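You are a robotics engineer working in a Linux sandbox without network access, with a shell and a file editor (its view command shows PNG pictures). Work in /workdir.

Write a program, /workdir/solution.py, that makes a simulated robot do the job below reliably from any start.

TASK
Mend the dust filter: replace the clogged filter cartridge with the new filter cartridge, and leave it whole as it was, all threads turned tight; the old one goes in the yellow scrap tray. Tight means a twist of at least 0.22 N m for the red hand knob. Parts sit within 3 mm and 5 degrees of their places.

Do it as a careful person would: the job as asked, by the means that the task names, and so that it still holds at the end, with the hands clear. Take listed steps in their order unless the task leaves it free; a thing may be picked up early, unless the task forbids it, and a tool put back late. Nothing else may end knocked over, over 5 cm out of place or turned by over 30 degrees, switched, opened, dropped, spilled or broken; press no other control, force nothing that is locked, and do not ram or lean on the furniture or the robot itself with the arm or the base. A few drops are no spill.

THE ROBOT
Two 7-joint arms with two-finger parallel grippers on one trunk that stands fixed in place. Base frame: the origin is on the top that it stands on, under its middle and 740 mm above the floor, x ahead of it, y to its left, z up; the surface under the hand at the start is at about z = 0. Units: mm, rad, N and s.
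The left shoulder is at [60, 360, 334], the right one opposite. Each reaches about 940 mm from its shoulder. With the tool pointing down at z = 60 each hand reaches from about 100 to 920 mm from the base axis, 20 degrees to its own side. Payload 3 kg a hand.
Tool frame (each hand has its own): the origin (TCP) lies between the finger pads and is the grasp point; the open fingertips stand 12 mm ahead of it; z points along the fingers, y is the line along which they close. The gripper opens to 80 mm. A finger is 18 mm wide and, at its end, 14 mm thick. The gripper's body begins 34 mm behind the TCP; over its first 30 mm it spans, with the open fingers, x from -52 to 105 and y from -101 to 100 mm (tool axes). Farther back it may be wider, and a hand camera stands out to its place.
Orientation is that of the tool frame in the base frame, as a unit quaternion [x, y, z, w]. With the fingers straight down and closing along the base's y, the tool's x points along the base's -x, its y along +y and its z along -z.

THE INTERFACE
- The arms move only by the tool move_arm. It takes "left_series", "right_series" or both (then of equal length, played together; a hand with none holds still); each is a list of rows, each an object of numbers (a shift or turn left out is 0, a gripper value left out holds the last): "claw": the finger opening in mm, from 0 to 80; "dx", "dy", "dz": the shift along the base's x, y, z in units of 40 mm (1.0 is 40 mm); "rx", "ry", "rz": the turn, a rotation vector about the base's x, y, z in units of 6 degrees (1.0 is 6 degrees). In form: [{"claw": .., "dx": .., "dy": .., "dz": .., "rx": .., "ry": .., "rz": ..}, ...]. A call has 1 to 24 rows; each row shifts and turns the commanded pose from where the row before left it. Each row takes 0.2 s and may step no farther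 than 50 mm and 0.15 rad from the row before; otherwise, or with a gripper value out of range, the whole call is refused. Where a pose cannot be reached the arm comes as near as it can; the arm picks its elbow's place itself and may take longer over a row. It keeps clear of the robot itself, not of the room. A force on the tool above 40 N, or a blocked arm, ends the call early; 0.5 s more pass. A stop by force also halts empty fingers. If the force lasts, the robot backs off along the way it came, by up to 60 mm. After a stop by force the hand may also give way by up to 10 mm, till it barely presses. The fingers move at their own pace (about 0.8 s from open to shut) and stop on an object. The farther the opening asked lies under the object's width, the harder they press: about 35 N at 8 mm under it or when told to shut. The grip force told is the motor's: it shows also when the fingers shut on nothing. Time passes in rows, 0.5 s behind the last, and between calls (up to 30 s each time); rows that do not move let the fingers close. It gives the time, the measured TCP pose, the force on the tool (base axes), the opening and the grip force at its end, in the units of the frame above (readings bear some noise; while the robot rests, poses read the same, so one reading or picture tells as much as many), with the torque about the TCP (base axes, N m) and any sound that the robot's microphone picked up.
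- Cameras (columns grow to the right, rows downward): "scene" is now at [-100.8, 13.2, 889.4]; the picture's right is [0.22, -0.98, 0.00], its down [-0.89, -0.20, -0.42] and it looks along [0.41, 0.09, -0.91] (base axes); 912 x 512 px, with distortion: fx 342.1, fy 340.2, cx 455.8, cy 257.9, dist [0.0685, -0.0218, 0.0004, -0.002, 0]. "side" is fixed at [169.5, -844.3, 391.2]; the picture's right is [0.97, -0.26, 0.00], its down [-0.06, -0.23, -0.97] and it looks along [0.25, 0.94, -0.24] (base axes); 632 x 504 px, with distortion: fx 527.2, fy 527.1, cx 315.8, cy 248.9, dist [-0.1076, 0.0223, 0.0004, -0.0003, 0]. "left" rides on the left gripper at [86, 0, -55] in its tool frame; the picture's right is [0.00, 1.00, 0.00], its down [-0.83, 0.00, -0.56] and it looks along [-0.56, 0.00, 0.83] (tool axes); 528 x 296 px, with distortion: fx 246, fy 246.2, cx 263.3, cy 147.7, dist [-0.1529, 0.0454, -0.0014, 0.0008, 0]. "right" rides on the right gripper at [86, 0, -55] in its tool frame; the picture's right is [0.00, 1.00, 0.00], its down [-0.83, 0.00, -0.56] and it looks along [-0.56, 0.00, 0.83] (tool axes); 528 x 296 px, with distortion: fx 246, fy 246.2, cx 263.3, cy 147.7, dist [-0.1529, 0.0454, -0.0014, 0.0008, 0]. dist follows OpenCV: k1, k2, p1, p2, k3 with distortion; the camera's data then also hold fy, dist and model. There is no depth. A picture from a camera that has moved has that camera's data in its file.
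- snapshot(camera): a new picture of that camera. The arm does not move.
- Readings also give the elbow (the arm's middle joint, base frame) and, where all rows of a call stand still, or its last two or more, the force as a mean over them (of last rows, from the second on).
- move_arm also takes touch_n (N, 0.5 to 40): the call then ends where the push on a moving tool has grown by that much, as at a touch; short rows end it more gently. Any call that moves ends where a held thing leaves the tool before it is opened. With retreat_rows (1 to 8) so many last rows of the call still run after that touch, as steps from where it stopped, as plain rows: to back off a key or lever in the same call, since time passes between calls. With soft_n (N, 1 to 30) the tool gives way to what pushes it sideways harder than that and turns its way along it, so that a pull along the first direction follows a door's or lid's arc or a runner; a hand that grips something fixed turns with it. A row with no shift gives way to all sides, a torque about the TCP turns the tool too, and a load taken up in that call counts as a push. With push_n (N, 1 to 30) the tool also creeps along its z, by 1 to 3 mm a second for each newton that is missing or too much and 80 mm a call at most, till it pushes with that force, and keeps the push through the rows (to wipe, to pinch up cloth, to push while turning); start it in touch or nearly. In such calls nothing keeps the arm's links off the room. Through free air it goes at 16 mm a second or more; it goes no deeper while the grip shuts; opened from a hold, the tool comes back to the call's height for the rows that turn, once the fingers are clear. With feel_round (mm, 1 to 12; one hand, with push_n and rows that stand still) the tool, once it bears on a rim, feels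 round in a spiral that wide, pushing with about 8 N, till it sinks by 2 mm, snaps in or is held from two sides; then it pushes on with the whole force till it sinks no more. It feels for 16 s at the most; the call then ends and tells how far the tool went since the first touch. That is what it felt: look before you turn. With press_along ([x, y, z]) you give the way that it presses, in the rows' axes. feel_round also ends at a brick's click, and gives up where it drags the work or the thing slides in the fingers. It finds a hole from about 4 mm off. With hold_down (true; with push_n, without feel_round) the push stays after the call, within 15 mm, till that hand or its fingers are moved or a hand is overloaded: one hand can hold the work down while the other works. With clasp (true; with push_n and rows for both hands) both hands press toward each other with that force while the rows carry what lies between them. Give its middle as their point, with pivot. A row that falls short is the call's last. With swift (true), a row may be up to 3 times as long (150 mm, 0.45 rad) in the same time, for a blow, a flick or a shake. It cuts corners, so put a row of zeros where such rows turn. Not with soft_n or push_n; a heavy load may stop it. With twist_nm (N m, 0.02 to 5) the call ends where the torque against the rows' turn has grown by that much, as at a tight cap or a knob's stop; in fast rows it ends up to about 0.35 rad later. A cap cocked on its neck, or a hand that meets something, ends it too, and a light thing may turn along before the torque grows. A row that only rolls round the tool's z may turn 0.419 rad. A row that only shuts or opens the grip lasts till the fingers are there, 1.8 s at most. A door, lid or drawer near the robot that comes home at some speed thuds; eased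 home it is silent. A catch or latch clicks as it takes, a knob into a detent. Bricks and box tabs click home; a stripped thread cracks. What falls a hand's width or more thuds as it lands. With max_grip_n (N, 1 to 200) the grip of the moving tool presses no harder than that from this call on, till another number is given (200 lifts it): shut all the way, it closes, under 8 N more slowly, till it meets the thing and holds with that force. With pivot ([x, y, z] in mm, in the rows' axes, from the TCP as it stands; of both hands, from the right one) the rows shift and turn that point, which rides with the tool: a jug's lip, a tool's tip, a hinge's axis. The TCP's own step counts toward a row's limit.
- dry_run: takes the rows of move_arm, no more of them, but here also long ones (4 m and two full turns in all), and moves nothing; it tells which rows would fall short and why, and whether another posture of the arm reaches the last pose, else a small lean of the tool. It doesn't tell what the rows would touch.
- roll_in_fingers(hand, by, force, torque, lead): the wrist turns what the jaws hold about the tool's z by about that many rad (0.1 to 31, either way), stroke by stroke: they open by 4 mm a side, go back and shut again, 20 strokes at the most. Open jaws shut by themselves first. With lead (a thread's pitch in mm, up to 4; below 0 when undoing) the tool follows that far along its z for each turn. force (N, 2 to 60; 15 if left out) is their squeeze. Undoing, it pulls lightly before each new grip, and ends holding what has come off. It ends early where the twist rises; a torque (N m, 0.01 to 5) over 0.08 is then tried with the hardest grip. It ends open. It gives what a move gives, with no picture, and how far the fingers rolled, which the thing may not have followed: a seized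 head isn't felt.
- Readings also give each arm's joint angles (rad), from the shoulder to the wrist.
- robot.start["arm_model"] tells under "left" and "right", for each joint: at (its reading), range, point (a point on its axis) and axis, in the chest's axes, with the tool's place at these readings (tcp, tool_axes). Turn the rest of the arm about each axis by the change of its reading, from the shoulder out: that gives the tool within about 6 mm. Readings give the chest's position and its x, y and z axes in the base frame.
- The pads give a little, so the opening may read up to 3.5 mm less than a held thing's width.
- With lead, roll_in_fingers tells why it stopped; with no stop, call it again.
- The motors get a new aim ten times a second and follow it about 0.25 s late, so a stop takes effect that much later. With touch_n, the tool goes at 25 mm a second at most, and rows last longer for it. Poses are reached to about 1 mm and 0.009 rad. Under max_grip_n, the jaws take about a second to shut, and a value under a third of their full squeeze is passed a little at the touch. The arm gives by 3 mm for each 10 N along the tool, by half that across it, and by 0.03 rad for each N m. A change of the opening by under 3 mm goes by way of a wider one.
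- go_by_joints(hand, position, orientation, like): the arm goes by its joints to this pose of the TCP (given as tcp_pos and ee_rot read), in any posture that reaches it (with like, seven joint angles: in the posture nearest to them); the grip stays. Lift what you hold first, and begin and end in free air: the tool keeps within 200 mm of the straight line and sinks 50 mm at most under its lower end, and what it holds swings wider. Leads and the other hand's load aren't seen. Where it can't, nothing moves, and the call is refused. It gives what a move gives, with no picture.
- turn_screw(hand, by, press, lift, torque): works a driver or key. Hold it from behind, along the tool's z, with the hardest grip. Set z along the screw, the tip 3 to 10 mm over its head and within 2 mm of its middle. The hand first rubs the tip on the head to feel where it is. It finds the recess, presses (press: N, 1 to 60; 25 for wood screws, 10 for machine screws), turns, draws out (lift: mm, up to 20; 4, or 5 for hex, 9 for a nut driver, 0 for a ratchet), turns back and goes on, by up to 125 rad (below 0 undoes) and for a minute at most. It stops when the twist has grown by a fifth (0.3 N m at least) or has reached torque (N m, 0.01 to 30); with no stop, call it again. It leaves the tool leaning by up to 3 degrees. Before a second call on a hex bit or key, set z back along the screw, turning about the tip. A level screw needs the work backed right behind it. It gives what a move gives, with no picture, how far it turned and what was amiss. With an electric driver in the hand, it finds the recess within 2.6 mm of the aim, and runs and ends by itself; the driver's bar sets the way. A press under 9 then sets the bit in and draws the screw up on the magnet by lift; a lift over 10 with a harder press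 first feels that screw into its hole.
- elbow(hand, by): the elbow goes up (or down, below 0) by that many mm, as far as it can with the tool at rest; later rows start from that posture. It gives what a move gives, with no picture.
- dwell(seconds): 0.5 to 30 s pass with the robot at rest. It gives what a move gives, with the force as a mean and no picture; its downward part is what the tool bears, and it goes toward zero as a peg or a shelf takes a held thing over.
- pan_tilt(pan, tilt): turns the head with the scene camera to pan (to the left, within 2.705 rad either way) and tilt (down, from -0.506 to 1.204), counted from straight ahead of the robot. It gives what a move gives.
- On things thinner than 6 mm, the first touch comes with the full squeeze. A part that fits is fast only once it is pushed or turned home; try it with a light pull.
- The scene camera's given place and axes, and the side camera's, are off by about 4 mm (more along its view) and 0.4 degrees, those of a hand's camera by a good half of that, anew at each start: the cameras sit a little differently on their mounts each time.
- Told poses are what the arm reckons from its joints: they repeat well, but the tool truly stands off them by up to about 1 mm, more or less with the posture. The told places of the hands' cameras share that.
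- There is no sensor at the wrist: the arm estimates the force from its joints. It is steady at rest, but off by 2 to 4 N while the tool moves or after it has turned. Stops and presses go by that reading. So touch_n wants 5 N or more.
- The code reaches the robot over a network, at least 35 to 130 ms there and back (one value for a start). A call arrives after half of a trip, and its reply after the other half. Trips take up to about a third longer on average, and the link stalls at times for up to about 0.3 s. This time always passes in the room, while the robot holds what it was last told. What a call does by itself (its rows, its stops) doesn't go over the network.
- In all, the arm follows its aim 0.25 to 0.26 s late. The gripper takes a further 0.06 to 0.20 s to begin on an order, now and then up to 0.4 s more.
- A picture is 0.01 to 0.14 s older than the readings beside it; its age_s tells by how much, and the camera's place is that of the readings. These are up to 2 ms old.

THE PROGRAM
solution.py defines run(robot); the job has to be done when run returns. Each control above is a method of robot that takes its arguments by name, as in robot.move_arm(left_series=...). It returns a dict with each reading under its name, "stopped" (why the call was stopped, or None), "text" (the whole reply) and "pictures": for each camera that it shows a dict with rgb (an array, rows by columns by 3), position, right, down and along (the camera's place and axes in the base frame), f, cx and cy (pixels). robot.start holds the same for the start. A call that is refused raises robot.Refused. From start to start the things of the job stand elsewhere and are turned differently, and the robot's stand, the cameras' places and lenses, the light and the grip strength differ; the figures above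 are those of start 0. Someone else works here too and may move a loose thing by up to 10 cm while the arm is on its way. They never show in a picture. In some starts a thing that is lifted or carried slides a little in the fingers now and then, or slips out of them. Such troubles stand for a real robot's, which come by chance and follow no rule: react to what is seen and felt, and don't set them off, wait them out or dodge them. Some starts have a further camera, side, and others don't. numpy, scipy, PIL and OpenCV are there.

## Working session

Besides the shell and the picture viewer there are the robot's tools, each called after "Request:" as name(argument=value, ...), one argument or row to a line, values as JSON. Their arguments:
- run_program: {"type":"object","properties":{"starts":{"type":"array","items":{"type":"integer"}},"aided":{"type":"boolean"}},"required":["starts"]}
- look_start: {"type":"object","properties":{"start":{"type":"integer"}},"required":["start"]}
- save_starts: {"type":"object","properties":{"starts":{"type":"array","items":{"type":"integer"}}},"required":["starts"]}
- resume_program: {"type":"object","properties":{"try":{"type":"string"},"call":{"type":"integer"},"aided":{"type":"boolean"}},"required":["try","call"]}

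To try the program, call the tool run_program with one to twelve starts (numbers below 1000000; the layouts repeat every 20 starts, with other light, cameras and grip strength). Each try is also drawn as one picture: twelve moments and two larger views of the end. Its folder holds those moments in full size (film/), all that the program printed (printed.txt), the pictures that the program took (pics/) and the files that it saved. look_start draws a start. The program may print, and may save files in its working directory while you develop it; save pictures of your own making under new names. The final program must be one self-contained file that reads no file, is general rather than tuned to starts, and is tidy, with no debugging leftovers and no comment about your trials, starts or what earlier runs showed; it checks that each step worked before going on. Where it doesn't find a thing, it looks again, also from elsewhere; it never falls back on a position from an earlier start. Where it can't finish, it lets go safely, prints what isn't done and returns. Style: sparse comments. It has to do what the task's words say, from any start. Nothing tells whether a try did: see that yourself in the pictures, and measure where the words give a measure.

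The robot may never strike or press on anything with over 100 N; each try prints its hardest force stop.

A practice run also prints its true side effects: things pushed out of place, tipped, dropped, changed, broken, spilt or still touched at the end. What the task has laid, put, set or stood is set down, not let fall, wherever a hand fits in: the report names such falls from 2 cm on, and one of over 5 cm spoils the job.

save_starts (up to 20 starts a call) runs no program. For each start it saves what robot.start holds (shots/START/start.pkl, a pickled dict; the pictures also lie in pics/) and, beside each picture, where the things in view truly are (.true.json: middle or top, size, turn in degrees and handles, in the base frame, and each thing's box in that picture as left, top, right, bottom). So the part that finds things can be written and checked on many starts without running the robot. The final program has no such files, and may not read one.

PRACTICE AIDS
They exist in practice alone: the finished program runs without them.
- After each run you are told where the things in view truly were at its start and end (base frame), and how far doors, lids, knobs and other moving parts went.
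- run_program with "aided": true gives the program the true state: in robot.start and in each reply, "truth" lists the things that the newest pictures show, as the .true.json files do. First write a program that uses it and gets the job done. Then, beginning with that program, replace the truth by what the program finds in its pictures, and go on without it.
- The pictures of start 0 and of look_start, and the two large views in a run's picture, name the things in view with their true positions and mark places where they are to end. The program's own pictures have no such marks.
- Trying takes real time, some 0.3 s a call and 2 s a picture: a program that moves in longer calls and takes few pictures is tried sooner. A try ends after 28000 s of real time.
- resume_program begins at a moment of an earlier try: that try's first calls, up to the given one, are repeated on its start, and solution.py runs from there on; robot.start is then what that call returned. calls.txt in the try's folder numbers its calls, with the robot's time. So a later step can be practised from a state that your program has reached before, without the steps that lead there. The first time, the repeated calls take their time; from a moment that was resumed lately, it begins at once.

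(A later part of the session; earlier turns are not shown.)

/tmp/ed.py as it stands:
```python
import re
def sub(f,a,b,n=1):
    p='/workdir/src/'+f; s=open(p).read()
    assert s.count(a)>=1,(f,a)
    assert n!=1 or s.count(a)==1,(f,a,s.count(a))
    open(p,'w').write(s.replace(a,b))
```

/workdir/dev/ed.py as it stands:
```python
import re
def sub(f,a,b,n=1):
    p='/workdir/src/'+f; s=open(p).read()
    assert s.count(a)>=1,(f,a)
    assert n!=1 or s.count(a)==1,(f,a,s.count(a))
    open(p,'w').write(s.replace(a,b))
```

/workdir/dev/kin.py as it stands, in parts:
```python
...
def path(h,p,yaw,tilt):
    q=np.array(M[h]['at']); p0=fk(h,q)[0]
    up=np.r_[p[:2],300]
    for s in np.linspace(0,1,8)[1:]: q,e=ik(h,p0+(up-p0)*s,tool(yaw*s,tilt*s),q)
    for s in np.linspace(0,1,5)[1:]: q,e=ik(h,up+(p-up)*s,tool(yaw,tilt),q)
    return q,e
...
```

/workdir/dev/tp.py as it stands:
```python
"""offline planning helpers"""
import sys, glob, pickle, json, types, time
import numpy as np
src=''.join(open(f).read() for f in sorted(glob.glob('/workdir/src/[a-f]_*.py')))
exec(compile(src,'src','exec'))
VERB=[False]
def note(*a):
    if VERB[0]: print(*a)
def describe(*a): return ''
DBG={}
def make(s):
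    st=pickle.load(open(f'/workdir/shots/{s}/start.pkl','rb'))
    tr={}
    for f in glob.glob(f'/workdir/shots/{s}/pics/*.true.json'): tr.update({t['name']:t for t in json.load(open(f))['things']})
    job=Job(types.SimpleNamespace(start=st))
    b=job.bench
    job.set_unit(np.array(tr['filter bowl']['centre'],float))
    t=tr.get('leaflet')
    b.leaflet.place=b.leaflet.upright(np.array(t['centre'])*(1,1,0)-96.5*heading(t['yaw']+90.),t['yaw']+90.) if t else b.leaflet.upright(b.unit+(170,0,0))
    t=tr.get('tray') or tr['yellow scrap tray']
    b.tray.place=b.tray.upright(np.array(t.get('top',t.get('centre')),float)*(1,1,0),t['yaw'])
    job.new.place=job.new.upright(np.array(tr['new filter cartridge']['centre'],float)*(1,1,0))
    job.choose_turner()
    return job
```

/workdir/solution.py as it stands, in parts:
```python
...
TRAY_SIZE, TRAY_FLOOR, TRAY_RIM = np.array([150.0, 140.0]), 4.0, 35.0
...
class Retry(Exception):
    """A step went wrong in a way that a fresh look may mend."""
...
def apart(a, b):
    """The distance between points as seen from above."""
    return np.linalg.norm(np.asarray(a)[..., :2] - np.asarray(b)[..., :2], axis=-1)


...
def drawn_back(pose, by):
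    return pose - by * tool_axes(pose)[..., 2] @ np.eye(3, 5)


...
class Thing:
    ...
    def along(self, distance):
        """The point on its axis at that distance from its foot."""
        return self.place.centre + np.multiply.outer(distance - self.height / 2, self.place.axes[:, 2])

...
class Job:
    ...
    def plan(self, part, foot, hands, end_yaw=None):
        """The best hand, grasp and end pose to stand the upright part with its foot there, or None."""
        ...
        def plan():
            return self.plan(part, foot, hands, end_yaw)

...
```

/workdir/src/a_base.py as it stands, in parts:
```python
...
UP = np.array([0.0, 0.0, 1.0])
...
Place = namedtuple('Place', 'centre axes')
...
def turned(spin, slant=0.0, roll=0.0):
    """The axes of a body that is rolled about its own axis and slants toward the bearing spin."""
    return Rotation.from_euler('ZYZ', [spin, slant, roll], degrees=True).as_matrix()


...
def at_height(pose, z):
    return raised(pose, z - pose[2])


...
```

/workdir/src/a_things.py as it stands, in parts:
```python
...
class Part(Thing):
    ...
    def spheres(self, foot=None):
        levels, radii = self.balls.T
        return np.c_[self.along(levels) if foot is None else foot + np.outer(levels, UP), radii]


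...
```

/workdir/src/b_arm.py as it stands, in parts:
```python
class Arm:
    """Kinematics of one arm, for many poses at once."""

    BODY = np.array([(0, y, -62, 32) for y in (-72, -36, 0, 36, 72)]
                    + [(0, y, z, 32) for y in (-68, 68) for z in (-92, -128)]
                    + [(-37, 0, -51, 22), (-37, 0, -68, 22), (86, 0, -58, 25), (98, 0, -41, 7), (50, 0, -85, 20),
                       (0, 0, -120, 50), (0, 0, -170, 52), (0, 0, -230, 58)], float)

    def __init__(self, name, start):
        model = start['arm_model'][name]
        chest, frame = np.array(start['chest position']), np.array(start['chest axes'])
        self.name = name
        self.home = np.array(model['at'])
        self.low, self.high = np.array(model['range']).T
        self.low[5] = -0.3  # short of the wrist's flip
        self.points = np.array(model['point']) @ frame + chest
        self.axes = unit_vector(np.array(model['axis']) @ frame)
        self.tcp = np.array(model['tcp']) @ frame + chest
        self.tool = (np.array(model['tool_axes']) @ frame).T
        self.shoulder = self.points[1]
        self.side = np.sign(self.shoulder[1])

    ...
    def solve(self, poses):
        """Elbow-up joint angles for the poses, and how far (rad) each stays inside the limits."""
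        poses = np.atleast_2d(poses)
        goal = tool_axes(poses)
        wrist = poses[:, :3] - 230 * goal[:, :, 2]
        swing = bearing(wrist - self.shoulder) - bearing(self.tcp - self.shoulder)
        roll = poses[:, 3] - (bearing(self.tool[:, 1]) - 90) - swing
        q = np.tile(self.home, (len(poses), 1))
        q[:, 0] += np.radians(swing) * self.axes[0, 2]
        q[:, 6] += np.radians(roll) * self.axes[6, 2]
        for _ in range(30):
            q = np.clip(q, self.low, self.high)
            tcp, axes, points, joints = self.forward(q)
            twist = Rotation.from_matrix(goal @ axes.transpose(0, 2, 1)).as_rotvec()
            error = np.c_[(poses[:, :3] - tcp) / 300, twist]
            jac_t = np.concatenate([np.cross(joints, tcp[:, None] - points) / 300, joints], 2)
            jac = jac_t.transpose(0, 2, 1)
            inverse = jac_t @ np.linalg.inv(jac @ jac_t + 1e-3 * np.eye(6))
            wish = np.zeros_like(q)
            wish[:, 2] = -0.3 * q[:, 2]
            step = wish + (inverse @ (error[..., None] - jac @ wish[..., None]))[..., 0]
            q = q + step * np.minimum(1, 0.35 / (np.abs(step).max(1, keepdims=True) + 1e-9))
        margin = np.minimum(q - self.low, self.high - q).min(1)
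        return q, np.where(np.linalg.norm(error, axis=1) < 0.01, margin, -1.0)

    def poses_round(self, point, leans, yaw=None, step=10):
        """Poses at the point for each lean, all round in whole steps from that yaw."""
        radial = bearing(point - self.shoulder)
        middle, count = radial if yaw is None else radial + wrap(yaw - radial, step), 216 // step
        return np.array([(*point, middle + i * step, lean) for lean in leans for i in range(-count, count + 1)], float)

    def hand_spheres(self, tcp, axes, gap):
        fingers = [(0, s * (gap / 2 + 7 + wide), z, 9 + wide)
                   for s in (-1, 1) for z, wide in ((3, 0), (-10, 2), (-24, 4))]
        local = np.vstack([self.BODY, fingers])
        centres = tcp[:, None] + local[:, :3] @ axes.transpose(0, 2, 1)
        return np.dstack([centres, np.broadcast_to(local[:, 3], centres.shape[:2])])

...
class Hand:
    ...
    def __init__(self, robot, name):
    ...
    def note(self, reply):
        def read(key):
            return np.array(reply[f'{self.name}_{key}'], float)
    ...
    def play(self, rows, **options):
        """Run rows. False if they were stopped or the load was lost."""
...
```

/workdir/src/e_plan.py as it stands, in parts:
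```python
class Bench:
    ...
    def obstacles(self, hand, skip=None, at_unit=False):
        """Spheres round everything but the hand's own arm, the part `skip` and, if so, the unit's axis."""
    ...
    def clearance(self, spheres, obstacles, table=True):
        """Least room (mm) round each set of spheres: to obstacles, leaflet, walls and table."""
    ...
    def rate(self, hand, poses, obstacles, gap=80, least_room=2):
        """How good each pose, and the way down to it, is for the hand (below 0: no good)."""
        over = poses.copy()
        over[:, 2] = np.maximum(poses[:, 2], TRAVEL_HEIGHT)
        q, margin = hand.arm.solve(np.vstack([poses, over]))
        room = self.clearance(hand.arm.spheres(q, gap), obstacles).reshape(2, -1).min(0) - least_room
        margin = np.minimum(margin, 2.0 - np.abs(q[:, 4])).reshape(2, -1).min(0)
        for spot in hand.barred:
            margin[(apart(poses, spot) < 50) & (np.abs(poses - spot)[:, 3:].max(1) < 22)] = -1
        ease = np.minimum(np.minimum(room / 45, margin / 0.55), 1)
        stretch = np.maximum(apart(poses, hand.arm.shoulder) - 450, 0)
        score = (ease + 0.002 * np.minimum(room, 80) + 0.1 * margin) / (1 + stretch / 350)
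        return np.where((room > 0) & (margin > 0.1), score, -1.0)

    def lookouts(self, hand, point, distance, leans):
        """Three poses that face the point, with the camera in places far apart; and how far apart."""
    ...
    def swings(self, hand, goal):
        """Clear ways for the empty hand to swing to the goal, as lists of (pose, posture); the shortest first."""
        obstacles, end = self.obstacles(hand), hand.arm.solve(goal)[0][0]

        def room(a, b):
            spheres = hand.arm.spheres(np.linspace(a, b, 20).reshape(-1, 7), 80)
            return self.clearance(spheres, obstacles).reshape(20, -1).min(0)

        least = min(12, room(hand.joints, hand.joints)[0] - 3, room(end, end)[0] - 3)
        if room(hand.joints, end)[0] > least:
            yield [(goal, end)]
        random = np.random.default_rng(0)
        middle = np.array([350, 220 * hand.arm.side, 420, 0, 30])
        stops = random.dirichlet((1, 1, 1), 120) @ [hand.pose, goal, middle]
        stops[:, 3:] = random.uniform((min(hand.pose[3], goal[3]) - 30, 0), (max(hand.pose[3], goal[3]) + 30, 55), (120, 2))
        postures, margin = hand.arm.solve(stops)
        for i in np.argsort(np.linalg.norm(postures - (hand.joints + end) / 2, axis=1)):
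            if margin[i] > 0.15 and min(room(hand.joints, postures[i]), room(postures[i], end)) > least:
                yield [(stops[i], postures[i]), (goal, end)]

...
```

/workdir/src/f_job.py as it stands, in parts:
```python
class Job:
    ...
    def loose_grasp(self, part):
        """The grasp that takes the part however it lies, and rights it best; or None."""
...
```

```bash
cd /workdir; cat > dev/p8.py <<'E'
from tp import *
from multiprocessing import Pool
from collections import Counter
def one(s):
    job=make(s); b=job.bench; rng=np.random.default_rng(s); out=[]
    k=job.bowl; k.mounted=False
    obs=b.obstacles(job.hands[0],k); n=0
    while n<5:
        p=b.unit+np.r_[rng.uniform(-280,200),rng.uniform(-260,260),0]; sp=rng.uniform(0,360)
        k.place=Place(p+40*UP,turned(sp,90))
        if b.clearance(k.spheres()-(0,0,0,3),obs,table=False)<-2 or p[0]<-20: continue
        n+=1
        choices = [(hand, *b.lookouts(hand, k.place.centre, k.height / 2 + away, (0, 25, 50))) for away in (80, 150) for hand in job.hands]
        h, poses, _ = max(choices, key=lambda choice: min(choice[2], 90) + 0.1 * len(choice[1]))
        cur=h.rest.astype(float)
        for pose in [*poses,h.rest.astype(float)]:
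            h.pose=cur; h.joints=h.arm.solve(cur)[0][0]; g=at_height(pose,max(300,pose[2]))
            t=time.time(); w=next(b.swings(h,g),None); out.append(len(w) if w else 0)
            if not w:
                e=h.arm.solve(g)[0][0]
                print(s,h.name,np.round(cur),np.round(g),np.round(h.joints,1),np.round(e,1),np.round(b.clearance(h.arm.spheres(np.linspace(h.joints,e,10),80),b.obstacles(h))),round(time.time()-t,1))
            cur=g
    return out
if __name__=='__main__':
    np.set_printoptions(suppress=True,linewidth=200)
    with Pool(2) as P: R=sum(P.map(one,range(20)),[])
    print(Counter(R))
E
python3 dev/p8.py | cut -c1-230
```

```text
3 right [ 330. -380.  400.    0.   34.] [ -99. -102.  300.  164.   50.] [-0.1 -0.5  0.   2.4 -0.   1.9 -0.1] [ 2.4 -0.2  0.   2.4 -0.4  1.7 -0.4] [150. 152. 154. 153. 128.  51. -43. -72. -50.  28.] 0.3
3 right [ -99. -102.  300.  164.   50.] [ 99. -73. 300.  56.  25.] [ 2.4 -0.2  0.   2.4 -0.4  1.7 -0.4] [ 1.3 -0.5 -0.   2.6  0.1  1.4  0.3] [ 28. -13. -47. -44. -59. -56. -44. -28.  -6.  27.] 0.3
4 right [ 330. -380.  400.    0.   34.] [ -77. -120.  300.  175.   50.] [-0.1 -0.5  0.   2.4 -0.   1.9 -0.1] [ 2.4 -0.4  0.   2.6 -0.5  1.7 -0.5] [150. 153. 151. 148. 121.  38. -35. -68. -49.  31.] 0.3
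4 right [ -77. -120.  300.  175.   50.] [139.  11. 300.  67.  50.] [ 2.4 -0.4  0.   2.6 -0.5  1.7 -0.5] [1.3 0.1 0.  2.1 0.1 1.9 0.1] [ 31.  -8. -44. -44. -72. -53. -72. -36.  17.  51.] 0.3
4 right [ 330. -380.  400.    0.   34.] [ -68. -134.  300.  193.   50.] [-0.1 -0.5  0.   2.4 -0.   1.9 -0.1] [ 2.5 -0.5  0.   2.7 -0.6  1.6 -0.6] [150. 152. 146. 140. 108.  28. -22. -46. -30.  56.] 0.2
4 right [ -68. -134.  300.  193.   50.] [119. -21. 300.  67.  25.] [ 2.5 -0.5  0.   2.7 -0.6  1.6 -0.6] [ 1.4 -0.3  0.   2.4  0.1  1.4  0.2] [ 56.  18. -18. -41. -42. -68. -39. -50. -16.  32.] 0.3
5 right [ 330. -380.  400.    0.   34.] [-94.  87. 300. 199.  50.] [-0.  -0.5  0.   2.4 -0.   1.9 -0. ] [ 2.2 -0.   0.   2.3 -0.9  1.3 -0.9] [155. 156. 156. 157. 157.  86.   9. -80. -55.  18.] 0.3
5 right [-94.  87. 300. 199.  50.] [210. 139. 300.   1.  50.] [ 2.2 -0.   0.   2.3 -0.9  1.3 -0.9] [ 1.   0.2 -0.   1.9  0.7  1.6  0.8] [ 18. -29. -78. -67. -74. -21. -11. -10.   8.  50.] 0.3
6 right [ 330. -380.  400.    0.   34.] [-142.  148.  300.  204.   50.] [-0.1 -0.5  0.   2.4 -0.   1.9 -0.1] [ 2.2  0.1  0.   2.1 -0.9  1.3 -0.9] [150. 136. 151. 160. 137.  80.   7. -75. -64.  19.] 0.3
6 right [-142.  148.  300.  204.   50.] [136. 133. 300. -30.  50.] [ 2.2  0.1  0.   2.1 -0.9  1.3 -0.9] [ 1.2 -0.1  0.   2.4  1.1  1.1  1. ] [ 19. -14. -59. -87. -83. -67. -19. -10.   2.  49.] 0.3
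6 right [ 330. -380.  400.    0.   34.] [ -94. -157.  300.  164.   50.] [-0.1 -0.5  0.   2.4 -0.   1.9 -0.1] [ 2.5 -0.3  0.   2.5 -0.3  1.8 -0.3] [150. 153. 152. 150. 118.  33. -45. -70. -28.  49.] 0.2
6 right [ -94. -157.  300.  164.   50.] [144. -72. 300.  56.  50.] [ 2.5 -0.3  0.   2.5 -0.3  1.8 -0.3] [ 1.2 -0.1  0.   2.3  0.2  1.8  0.2] [ 49.   9. -26. -54. -78. -76. -56. -11.  32.  81.] 0.3
7 left [ 169. -117.  300. -167.    0.] [ 169. -117.  300. -257.    0.] [ 1.3 -0.1  0.   2.3  0.   1.  -1.6] [ 1.3 -0.1  0.   2.3  0.   1.  -3.1] [14. 14. 14. 11. 10. 12. 14. 14. 14. 14.] 0.2
7 right [ 330. -380.  400.    0.   34.] [ -34. -110.  300.  197.   50.] [-0.  -0.5 -0.   2.4 -0.   1.9 -0. ] [ 2.4 -0.6  0.   2.8 -0.7  1.5 -0.8] [155. 151. 143. 135. 120.  49.   1. -57. -34.  23.] 0.2
7 right [ -34. -110.  300.  197.   50.] [126.   2. 300.  53.  50.] [ 2.4 -0.6  0.   2.8 -0.7  1.5 -0.8] [ 1.2  0.  -0.   2.1  0.2  1.8  0.3] [ 23. -18. -42. -47. -71. -63. -68. -20.  29.  67.] 0.3
12 right [ 330. -380.  400.    0.   34.] [ -23. -159.  300.  177.   50.] [-0.  -0.5  0.   2.4 -0.   1.9 -0. ] [ 2.4 -0.6  0.   2.8 -0.5  1.7 -0.5] [155. 151. 145. 135. 121.  45.   6. -62. -19.  28.] 0.3
12 right [ -23. -159.  300.  177.   50.] [188. -20. 300.  69.  50.] [ 2.4 -0.6  0.   2.8 -0.5  1.7 -0.5] [ 1.2  0.1  0.   2.1 -0.   1.9 -0. ] [ 28.  -1. -35. -41. -73. -75. -57. -13.  38.  89.] 0.3
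12 right [ 330. -380.  400.    0.   34.] [-92.  94. 300. 198.  50.] [-0.  -0.5  0.   2.4 -0.   1.9 -0. ] [ 2.2 -0.   0.   2.3 -0.9  1.3 -0.9] [155. 156. 157. 158. 158.  89.  14. -74. -60.  13.] 0.3
12 right [-92.  94. 300. 198.  50.] [213. 145. 300.   0.  50.] [ 2.2 -0.   0.   2.3 -0.9  1.3 -0.9] [ 1.   0.2 -0.   1.9  0.7  1.6  0.8] [ 13. -34. -83. -65. -68. -17. -17. -14.   5.  45.] 0.3
13 right [ 330. -380.  400.    0.   34.] [ -69. -103.  300.  174.   50.] [-0.1 -0.5  0.   2.4 -0.   1.9 -0.1] [ 2.4 -0.3  0.   2.6 -0.5  1.7 -0.5] [155. 153. 152. 149. 127.  48. -31. -57. -47.  14.] 0.3
13 right [ -69. -103.  300.  174.   50.] [192.  -5. 300.  48.  50.] [ 2.4 -0.3  0.   2.6 -0.5  1.7 -0.5] [ 1.1  0.1 -0.   2.1  0.2  1.8  0.2] [ 14. -30. -44. -69. -65. -56. -28.  27.  81.  80.] 0.3
18 right [ 330. -380.  400.    0.   34.] [-127.   99.  300.  223.   50.] [-0.1 -0.5  0.   2.4 -0.   1.9 -0.1] [ 2.2 -0.1  0.   2.4 -1.1  1.1 -1. ] [100.  95. 119. 143. 153.  89.   8. -67. -68.  15.] 0.3
18 right [-168.  186.  300.  187.   50.] [ 94.  93. 300. -47.  50.] [ 2.2  0.4  0.   1.7 -0.7  1.6 -0.9] [ 1.3 -0.4 -0.   2.7  1.3  0.7  1.2] [ 18. -11. -53. -65. -69. -94. -51.  -5.  25.  44.] 0.3
18 right [-113.  -34.  300.  140.   50.] [ 330. -380.  400.    0.   34.] [ 2.2  0.   0.   2.1 -0.2  1.8 -0.2] [-0.1 -0.5  0.   2.4 -0.   1.9 -0.1] [ 12. -83. -74.   7.  89. 160. 153. 108.  91. 100.] 0.3
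19 right [ 330. -380.  400.    0.   34.] [-80. -78. 300. 177.  50.] [-0.1 -0.5  0.   2.4 -0.   1.9 -0.1] [ 2.4 -0.3  0.   2.5 -0.5  1.6 -0.5] [155. 154. 153. 151. 129.  51. -35. -61. -55.  15.] 0.3
19 right [-80. -78. 300. 177.  50.] [175.  34. 300.  51.  50.] [ 2.4 -0.3  0.   2.5 -0.5  1.6 -0.5] [1.2 0.2 0.  2.  0.2 1.9 0.2] [ 15. -17. -37. -54. -59. -78. -40.  14.  42.  48.] 0.4
0 left [180. -37. 300. -62.  50.] [ -48.  122.  300. -188.   50.] [1.2 0.2 0.  1.9 0.1 1.9 0.1] [ 2.5 -0.5  0.   2.7 -0.6  1.6 -0.6] [ 44.  27.  -8. -64. -63. -87. -43. -56. -16.  27.] 0.3
0 left [ -48.  122.  300. -188.   50.] [330. 380. 400.   0.  34.] [ 2.5 -0.5  0.   2.7 -0.6  1.6 -0.6] [-0.1 -0.5  0.   2.4 -0.   1.9 -0.1] [ 27. -36. -70.  -4.   6.  22.  48.  82. 122.  98.] 0.3
1 right [  -8. -180.  300.  168.   50.] [176. -59. 300.  78.  50.] [ 2.4 -0.6  0.   2.8 -0.4  1.8 -0.4] [ 1.3 -0.1  0.   2.3 -0.1  1.8 -0.1] [ 37.   8. -22. -28. -66. -50. -68. -24.  18.  63.] 0.3
2 right [ 330. -380.  400.    0.   34.] [ -83. -134.  300.  177.   50.] [-0.1 -0.5  0.   2.4 -0.   1.9 -0.1] [ 2.5 -0.4  0.   2.6 -0.4  1.7 -0.5] [100. 108. 148. 147. 116.  30. -36. -67. -41.  45.] 0.3
2 right [ -83. -134.  300.  177.   50.] [129.   3. 300.  69.  50.] [ 2.5 -0.4  0.   2.6 -0.4  1.7 -0.5] [1.3 0.1 0.  2.1 0.1 1.9 0.1] [ 45.   6. -32. -48. -63. -68. -67. -47.   4.  48.] 0.3
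2 left [243. 121. 300. -23.  50.] [ -53.  149.  300. -167.   50.] [ 0.7 -0.2  0.   2.4  0.3  1.8  0.3] [ 2.4 -0.4  0.   2.6 -0.4  1.7 -0.4] [ 71.  57.  43.  30. -17. -60. -68. -40. -17.  18.] 0.3
2 left [ -53.  149.  300. -167.   50.] [330. 380. 400.   0.  34.] [ 2.4 -0.4  0.   2.6 -0.4  1.7 -0.4] [-0.1 -0.5  0.   2.4 -0.   1.9 -0.1] [ 18. -42. -79. -32. -30. -17.   5.  36.  73.  48.] 0.3
2 left [125.  28. 300. -59.  50.] [-108.  126.  300. -167.   50.] [ 1.3 -0.   0.   2.2  0.2  1.8  0.2] [ 2.5 -0.2  0.   2.5 -0.3  1.7 -0.4] [ 67.  17. -30. -57. -58. -75. -51. -33.   6.  48.] 0.3
2 left [-108.  126.  300. -167.   50.] [330. 380. 400.   0.  34.] [ 2.5 -0.2  0.   2.5 -0.3  1.7 -0.4] [-0.1 -0.5  0.   2.4 -0.   1.9 -0.1] [ 48. -52. -69. -54.  -2.   2.  16.  41.  74.  48.] 0.3
9 left [134.  52. 300. -57.  50.] [-101.  144.  300. -165.   50.] [ 1.2 -0.1  0.   2.3  0.2  1.8  0.2] [ 2.5 -0.3  0.   2.5 -0.3  1.7 -0.3] [ 71.  21. -24. -61. -70. -82. -55. -27.   8.  49.] 0.3
9 left [-101.  144.  300. -165.   50.] [330. 380. 400.   0.  34.] [ 2.5 -0.3  0.   2.5 -0.3  1.7 -0.3] [-0.1 -0.5  0.   2.4 -0.   1.9 -0.1] [ 49. -38. -71. -50.  33.  47.  63.  89. 123.  98.] 0.3
10 left [115.  54. 300. -50.  50.] [-142.  162.  300. -176.   50.] [ 1.2 -0.1  0.   2.3  0.3  1.8  0.3] [ 2.6 -0.3  0.   2.5 -0.3  1.7 -0.4] [ 62.   6. -43. -78. -77. -53. -30.  10.  58.  66.] 0.3
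10 left [-142.  162.  300. -176.   50.] [330. 380. 400.   0.  34.] [ 2.6 -0.3  0.   2.5 -0.3  1.7 -0.4] [-0.1 -0.5  0.   2.4 -0.   1.9 -0.1] [ 66.   2. -38. -59.  -6.  -4.  10.  36.  71.  48.] 0.3
10 right [ 330. -380.  400.    0.   34.] [-121. -103.  300.  155.   50.] [-0.1 -0.5  0.   2.4 -0.   1.9 -0.1] [ 2.4 -0.1  0.   2.3 -0.3  1.8 -0.3] [100.  99. 128. 156. 132.  56. -39. -72. -49.  37.] 0.3
10 right [-121. -103.  300.  155.   50.] [  79. -105.  300.   47.   25.] [ 2.4 -0.1  0.   2.3 -0.3  1.8 -0.3] [ 1.3 -0.7  0.   2.7  0.2  1.5  0.4] [ 37.  -8. -43. -45. -64. -56. -37. -25.  -2.  24.] 0.3
10 right [-132. -110.  300.  158.   50.] [ 169. -180.  300.   -4.   50.] [ 2.4 -0.1  0.   2.3 -0.3  1.8 -0.3] [ 0.5 -0.6  0.   2.8  0.5  1.7  0.5] [ 53. -24. -54. -57. -44.  19.  60.  93.  79.  62.] 0.3
10 right [ 330. -380.  400.    0.   34.] [ -37. -168.  300.  160.   50.] [-0.1 -0.5  0.   2.4 -0.   1.9 -0.1] [ 2.4 -0.5  0.   2.7 -0.3  1.8 -0.3] [100. 111. 148. 141. 129.  50. -12. -76. -27.  24.] 0.3
10 right [ -37. -168.  300.  160.   50.] [ 113. -135.  300.   88.   25.] [ 2.4 -0.5  0.   2.7 -0.3  1.8 -0.3] [ 1.4 -0.7  0.   2.8 -0.1  1.5 -0.1] [ 24.   3. -15. -19. -51. -56. -26.  10.  35.  51.] 0.2
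10 left [229. 116. 300. -13.  50.] [ -75.  188.  300. -193.   50.] [ 0.7 -0.2  0.   2.4  0.4  1.7  0.4] [ 2.7 -0.6  0.   2.8 -0.5  1.7 -0.5] [ 61.  40.  19.   0. -35. -74. -22. -13.   6.  33.] 0.2
10 left [ -75.  188.  300. -193.   50.] [330. 380. 400.   0.  34.] [ 2.7 -0.6  0.   2.8 -0.5  1.7 -0.5] [-0.1 -0.5  0.   2.4 -0.   1.9 -0.1] [ 33. -11. -42. -58. -59. -44. -16.  22.  67.  48.] 0.2
11 right [ 330. -380.  400.    0.   34.] [ -88. -172.  300.  162.   50.] [-0.1 -0.5  0.   2.4 -0.   1.9 -0.1] [ 2.5 -0.4  0.   2.6 -0.3  1.8 -0.3] [155. 153. 151. 148. 117.  32. -39. -63. -20.  52.] 0.2
11 right [ -88. -172.  300.  162.   50.] [153. -95. 300.  54.  50.] [ 2.5 -0.4  0.   2.6 -0.3  1.8 -0.3] [ 1.1 -0.2  0.   2.4  0.1  1.8  0.2] [ 52.  16. -24. -44. -74. -72. -48.   6.  45.  93.] 0.2
11 right [ 330. -380.  400.    0.   34.] [ -58. -159.  300.  153.   50.] [-0.1 -0.5  0.   2.4 -0.   1.9 -0.1] [ 2.3 -0.4  0.   2.6 -0.3  1.8 -0.3] [155. 153. 151. 147. 132.  55. -22. -58. -42.  18.] 0.3
11 right [ -58. -159.  300.  153.   50.] [152. -91. 300.  63.  50.] [ 2.3 -0.4  0.   2.6 -0.3  1.8 -0.3] [ 1.2 -0.2  0.   2.4  0.1  1.8  0.1] [ 18. -14. -47. -52. -66. -73. -48.  -0.  40.  80.] 0.3
17 right [ 330. -380.  400.    0.   34.] [-95. -71. 300. 163.  50.] [-0.1 -0.5  0.   2.4 -0.   1.9 -0.1] [ 2.3 -0.1  0.   2.4 -0.4  1.7 -0.4] [155. 155. 155. 155. 136.  64. -30. -66. -56.  17.] 0.3
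17 right [-95. -71. 300. 163.  50.] [143.  13. 300.  55.  50.] [ 2.3 -0.1  0.   2.4 -0.4  1.7 -0.4] [1.2 0.1 0.  2.1 0.2 1.8 0.2] [ 17. -14. -33. -56. -65. -79. -50.  -2.  40.  61.] 0.3
17 right [ 330. -380.  400.    0.   34.] [-100. -114.  300.  165.   50.] [-0.1 -0.5  0.   2.4 -0.   1.9 -0.1] [ 2.4 -0.2  0.   2.4 -0.4  1.7 -0.4] [155. 154. 154. 153. 125.  46. -47. -71. -58.  34.] 0.3
17 right [-100. -114.  300.  165.   50.] [136. -24. 300.  57.  50.] [ 2.4 -0.2  0.   2.4 -0.4  1.7 -0.4] [ 1.2 -0.   0.   2.2  0.2  1.8  0.2] [ 34.  -8. -45. -45. -76. -62. -53. -15.  32.  82.] 0.3
Counter({1: 337, 0: 54, 2: 9})
```

```bash
cd /workdir; cat > /tmp/e3.py <<'E'
import sys; sys.path.insert(0,'/tmp')
from ed import sub
sub('e_plan.py','''        for spot in hand.barred:
''','''        margin[drawn_back(poses, Arm.WRIST)[:, 0] < -40] = -1  # behind the mast
        for spot in hand.barred:
''')
sub('e_plan.py','least = min(12, room(hand.joints, hand.joints)[0] - 3, room(end, end)[0] - 3)','least = min(12, room(hand.joints, hand.joints)[0] - 6, room(end, end)[0] - 6)')
sub('b_arm.py','''    BODY = np''','''    WRIST = 230
    BODY = np''')
sub('b_arm.py','(0, 0, -230, 58)','(0, 0, -WRIST, 58)')
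sub('b_arm.py','poses[:, :3] - 230 * goal','poses[:, :3] - self.WRIST * goal')
E
python3 /tmp/e3.py; python3 dev/p8.py | cut -c1-200 | tail -5
cat > dev/inj2.py <<'E'
DBG['dropped'] = {}
def inject(job, hand, way):
    part = hand.load
    at_unit = min(apart(p, job.bench.unit) for p in (way[0], way[-1])) < 12
    key = (part.name, apart(way[0], job.bench.unit) < 12)
    if not at_unit or key in DBG['dropped']: return
    DBG['dropped'][key] = 1
    rng = np.random.default_rng(int(abs(job.robot.start['right_tcp_pos'][0] * 10 + job.robot.start['left_tcp_pos'][1] * 1000 + job.hands[0].camera_error[0] * 1e5)) + len(DBG['dropped']))
    if rng.uniform() > CHANCE: return
    rows = [row for goal in way[1:] for row in hand.rows(goal)]
    k = int(rng.integers(0, len(rows)))
    rows[k]['claw'] = 80.0
    hand.play(rows[:k + 4])
    note('INJECT drop', part.name, np.round(way[min(k + 1, len(way) - 1)]), np.round(job.bench.unit))
    hand.play([{'claw': 0.0}])
    hand.gap = 0.0
    raise Retry(f'the {part.name} slipped out of the fingers (injected)')
CHANCE = 0.5
E
cat > /tmp/t.py <<'E'
import sys; sys.path.insert(0,'dev')
from tp import *
for s in range(20):
    job=make(s); b=job.bench; job.knob.place=None; job.bowl.place=None
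    a=job.plan(job.old,b.tray.along(TRAY_FLOOR),job.hands); job.old.place=None
    c=job.plan(job.new,b.unit+40*UP,job.hands)
    print(s,job.turner.name[0],a and a[0].name[0],c and c[0].name[0],end=' | ')
E
python3 /tmp/t.py; python3 dev/build.py dev solution.py dev/inj2.py; rm -f log.txt
```

```text
Counter({1: 397, 2: 3})
0 r l r | 1 r r r | 2 r l r | 3 r r r | 4 r l r | 5 r l r | 6 r l r | 7 r l r | 8 r l r | 9 r l r | 10 r l None | 11 r l r | 12 r l r | 13 r r r | 14 r r r | 15 r l r | 16 r l r | 17 r l r | 18 r l r | 19 r l r | 
```

```bash
cd /workdir; cat > /tmp/t.py <<'E'
import sys; sys.path.insert(0,'dev')
from tp import *
VERB[0]=True
for s in range(20):
    job=make(s); b=job.bench; job.knob.place=None; job.bowl.place=None
    print(s,end=''); a=job.plan(job.old,b.tray.along(TRAY_FLOOR),job.hands); job.old.place=None
    c=job.plan(job.new,b.unit+40*UP,job.hands)
    if c is None:
        print(job.new.place.centre,b.unit); g=job.loose_grasp(job.new); print(g and (g.hand.name,g.pose,g.end_lean,g.worth))
E
python3 /tmp/t.py | cut -c1-125 | sed 's/\.0//g; s/cartridge//'
```

```text
0  plan clogged  2.37 ('left', [327, 12, 104, 17, 55], [316, 268, 68, 30, 55])
  plan new  3.77 ('right', [254, -293, 64, 19, 55], [327, 12, 104, 14, 55])
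1  plan clogged  2.18 ('right', [327, -88, 104, -14, 55], [180, 151, 68, -23, 55])
  plan new  2.48 ('right', [278, -199, 64, -43, 55], [327, -88, 104, -14, 55])
2  plan clogged  1.94 ('left', [227, -38, 104, -37, 55], [282, 290, 68, -68, 55])
  plan new  2.82 ('right', [199, -266, 64, 34, 55], [227, -38, 104, 43, 55])
3  plan clogged  1.79 ('right', [277, -88, 104, 21, 55], [139, 177, 68, -28, 55])
  plan new  2.53 ('right', [193, -229, 64, -5, 55], [277, -88, 104, 21, 55])
4  plan clogged  1.93 ('left', [277, 12, 104, -58, 55], [127, 155, 68, -62, 55])
  plan new  3.63 ('right', [247, -203, 64, 20, 55], [277, 12, 104, 20, 55])
5  plan clogged  24 ('left', [327, -88, 104, 31, 55], [249, 175, 68, 16, 55])
  plan new  2.94 ('right', [208, -281, 64, 28, 55], [327, -88, 104, 46, 55])
6  plan clogged  2.43 ('left', [277, -38, 104, -41, 55], [292, 247, 68, -46, 55])
  plan new  3.31 ('right', [243, -328, 64, 20, 55], [277, -38, 104, 16, 55])
7  plan clogged  2.16 ('left', [327, -88, 104, -19, 55], [238, 159, 68, -28, 55])
  plan new  4.55 ('right', [314, -463, 64, -32, 55], [327, -88, 104, 16, 55])
8  plan clogged  2.38 ('left', [327, 112, 104, -43, 55], [329, 418, 68, -28, 55])
  plan new  3.55 ('right', [190, -194, 64, 42, 55], [327, 112, 104, -10, 55])
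9  plan clogged  2.31 ('left', [327, 12, 104, 8, 55], [219, 235, 68, 12, 55])
  plan new  3.59 ('right', [337, -219, 64, 37, 55], [327, 12, 104, 44, 55])
10  plan clogged  2.15 ('left', [227, -38, 104, 13, 55], [296, 260, 68, 67, 55])
  plan new  0 None
[ 97.  -99.   37.5] [227. -38.   0.]
('left', array([ 97., -99.,  64.,   0.,  30.]), np.float64(30), np.float64(0.3353481568784072))
11  plan clogged  2.29 ('left', [327, -38, 104, -116, 55], [362, 262, 68, -78, 55])
  plan new  3.61 ('right', [256, -353, 64, 2, 55], [327, -38, 104, 10, 55])
12  plan clogged  2.24 ('left', [327, -88, 104, -19, 55], [246, 157, 68, -17, 55])
  plan new  1.87 ('right', [43, -160, 64, 15, 55], [327, -88, 104, 16, 55])
13  plan clogged  21 ('right', [327, -88, 104, -14, 55], [232, 179, 68, -38, 55])
  plan new  36 ('right', [265, -215, 64, -35, 55], [327, -88, 104, -14, 55])
14  plan clogged  2.1 ('right', [277, -88, 104, -19, 55], [134, 102, 68, -39, 55])
  plan new  1.72 ('right', [129, -172, 64, 70, 55], [277, -88, 104, 71, 55])
15  plan clogged  2.34 ('left', [327, 12, 104, -103, 55], [379, 308, 68, -99, 55])
  plan new  4.55 ('right', [322, -315, 64, 30, 55], [327, 12, 104, 14, 55])
16  plan clogged  2.35 ('left', [327, 12, 104, -103, 55], [403, 328, 68, -105, 55])
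  plan new  3.52 ('right', [217, -249, 64, 35, 55], [327, 12, 104, 44, 55])
17  plan clogged  2.39 ('left', [327, 12, 104, -52, 55], [299, 294, 68, -55, 55])
  plan new  2.6 ('right', [168, -252, 64, 45, 55], [327, 12, 104, 44, 55])
18  plan clogged  2.19 ('left', [227, -38, 104, -37, 55], [267, 237, 68, -41, 55])
  plan new  3.33 ('right', [230, -248, 64, 13, 55], [227, -38, 104, 13, 55])
19  plan clogged  2.42 ('left', [327, 12, 104, -43, 55], [252, 228, 68, -35, 55])
  plan new  4.52 ('right', [325, -250, 64, 43, 55], [327, 12, 104, 44, 55])
```

```bash
cd /workdir; grep -h "plan new" runs/023_start10/log.txt runs/020_start30/log.txt runs/021_start30/log.txt | sort | uniq -c | head -4; cat > /tmp/t.py <<'E'
import sys; sys.path.insert(0,'dev')
from tp import *
np.set_printoptions(suppress=True,linewidth=200)
job=make(10); b=job.bench; job.knob.place=None; job.bowl.place=None; job.old.place=None
for h in job.hands:
    P=h.arm.poses_round(job.new.along(64),[55]); q,m=h.arm.solve(P); ov=P.copy(); ov[:,2]=300; q2,m2=h.arm.solve(ov)
    O=b.obstacles(h,job.new); r=b.clearance(h.arm.spheres(q,77),O); r2=b.clearance(h.arm.spheres(q2,77),O)
    ok=(m>.1)&(np.abs(q[:,4])<1.9)
    print(h.name); print(np.c_[P[:,3],m*100,m2*100,r,r2][ok].round().astype(int).T)
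E
python3 /tmp/t.py
```

```text
      1   plan new cartridge 1.59 ('left', [98.0, -99.0, 62.0, -5.0, 55.0], [227.0, -38.0, 104.0, -17.0, 55.0])
      1   plan new cartridge 1.73 ('left', [98.0, -98.0, 64.0, -5.0, 55.0], [227.0, -38.0, 104.0, -17.0, 55.0])
      3   plan new cartridge 2.47 ('right', [98.0, -98.0, 64.0, -8.0, 55.0], [227.0, -38.0, 104.0, 23.0, 55.0])
right
[[-28 -18  -8   2  12  22  32  42  52  62  72  82  92 102 112 122 132 142 152 162 172 182 192]
 [ 13  18  24  29  35  40  44  49  52  54  56  56  56  54  52  49  45  40  35  29  24  18  13]
 [  3  12  21  29  36  43  49  54  59  62  63  64  63  62  59  54  49  43  36  29  21  12   3]
 [  8 -10 -21 -11 -27 -51 -43 -26 -39 -46 -46 -46 -46 -70 -78 -59 -64 -67 -46 -47 -46 -43 -32]
 [ 33  54  74  89  85  80  71  56  41  28  18   7 -23 -52 -74 -63 -46 -67 -61 -35 -18 -18 -12]]
left
[[-215 -205 -195 -185 -175 -165 -155 -145 -135 -125 -115 -105  -95  -85  -75  -65  -55  -45  -35  -25  -15   -5    5   15   25   35   45]
 [  52   57   63   70   77   85   94  102  108  104  101   99   97   97   97   99  101  104  108  102   94   85   77   70   63   57   52]
 [  39   46   54   63   73   83   94  104  113  117  116  111  108  107  108  111  116  122  113  104   94   83   73   63   54   46   39]
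 [ -62  -66  -69  -82  -67  -74  -61  -48  -41  -28  -50  -68  -68  -62  -67  -63  -50  -31  -10    5  -14  -20   -9  -34  -55  -36  -29]
 [ -69  -55  -66  -70  -67  -70  -77  -65  -42  -51  -72  -86  -89  -80  -62  -43  -40  -30  -15   -5    3   14   28   42   52   31   12]]grep: runs/020_start30/log.txt: No such file or directory
```

```bash
cd /workdir; cat > /tmp/t.py <<'E'
import sys; sys.path.insert(0,'dev')
from tp import *
np.set_printoptions(suppress=True,linewidth=200)
job=make(10); b=job.bench; job.knob.place=None; job.bowl.place=None; job.old.place=None
for h,yaw in ((job.hands[0],-8),(job.hands[0],2),(job.hands[0],-18),(job.hands[1],-5),(job.hands[1],-15)):
    q,m=h.arm.solve(np.array([97,-99,64,yaw,55.])); O=b.obstacles(h,job.new); S=h.arm.spheres(q,77)[0]
    D=np.linalg.norm(S[:,None,:3]-O[:,:3],axis=2)-S[:,None,3]-O[:,3]
    for a in np.argsort(D.min(1))[:2]: print(h.name,yaw,a,len(S),S[a].round(),O[D[a].argmin()].round(),D[a].min().round())
E
python3 /tmp/t.py
```

```text
right -8 8 32 [210. -46. 137.  32.] [227. -38. 136.   8.] -21.0
right -8 7 32 [181. -42. 117.  32.] [227. -38. 113.   8.] 6.0
right 2 8 32 [199. -27. 137.  32.] [227. -38. 136.   8.] -10.0
right 2 15 32 [236. -94. 162.  52.] [227. -38. 159.   8.] -3.0
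right -18 8 32 [218. -67. 137.  32.] [227. -38. 136.   8.] -10.0
right -18 7 32 [190. -58. 117.  32.] [227. -38. 113.   8.] 2.0
left -5 8 32 [207. -40. 137.  32.] [227. -38. 136.   8.] -20.0
left -5 7 32 [178. -38. 117.  32.] [227. -38. 113.   8.] 9.0
left -15 8 32 [216. -60. 137.  32.] [227. -38. 136.   8.] -15.0
left -15 7 32 [187. -53. 117.  32.] [227. -38. 113.   8.] 2.0
```

```bash
cd /workdir; cat > /tmp/e4.py <<'E'
import sys; sys.path.insert(0,'/tmp')
from ed import sub
s=open('/workdir/src/b_arm.py').read()
a=s.index('    BODY = np'); b=s.index('    def __init__(self, name, start)')
s=s[:a]+'''    # Spheres round the right hand and its camera, in tool axes; the left hand is its mirror image.
    BODY = np.array([(0, y, -62, 32) for y in (-72, -36, 0, 36, 72)]
                    + [(0, -68, -88, 30), (0, 68, -88, 30), (0, 82, -108, 18), (-18, -60, -128, 28), (18, -60, -128, 28),
                       (-37, 0, -51, 22), (-37, 0, -68, 22), (86, 0, -58, 25), (98, 0, -41, 7), (50, 0, -85, 20),
                       (0, 0, -120, 48), (0, 0, -170, 52), (0, 0, -WRIST, 58)], float)

'''+s[b:]
open('/workdir/src/b_arm.py','w').write(s)
sub('b_arm.py','np.vstack([self.BODY, fingers])','np.vstack([self.BODY * (1, -self.side, 1, 1), fingers])')
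E
python3 /tmp/e4.py; cat > /tmp/t.py <<'E'
import sys; sys.path.insert(0,'dev')
from tp import *
VERB[0]=True
for s in (10,12,14):
    job=make(s); b=job.bench; job.knob.place=None; job.bowl.place=None
    print(s,end=''); a=job.plan(job.old,b.tray.along(TRAY_FLOOR),job.hands); job.old.place=None
    c=job.plan(job.new,b.unit+40*UP,job.hands)
E
python3 /tmp/t.py;  python3 dev/build.py dev solution.py dev/inj2.py; rm -f log.txt
```

```text
10  plan clogged cartridge 2.15 ('left', [227.0, -38.0, 104.0, 13.0, 55.0], [296.0, 260.0, 68.0, 67.0, 55.0])
  plan new cartridge 1.43 ('right', [97.0, -99.0, 64.0, -8.0, 55.0], [227.0, -38.0, 104.0, -7.0, 55.0])
12  plan clogged cartridge 2.24 ('left', [327.0, -88.0, 104.0, -19.0, 55.0], [246.0, 157.0, 68.0, -17.0, 55.0])
  plan new cartridge 1.87 ('right', [43.0, -160.0, 64.0, 15.0, 55.0], [327.0, -88.0, 104.0, 16.0, 55.0])
14  plan clogged cartridge 2.1 ('right', [277.0, -88.0, 104.0, -19.0, 55.0], [134.0, 102.0, 68.0, -39.0, 55.0])
  plan new cartridge 2.3 ('right', [129.0, -172.0, 64.0, -0.0, 55.0], [277.0, -88.0, 104.0, 11.0, 55.0])
```

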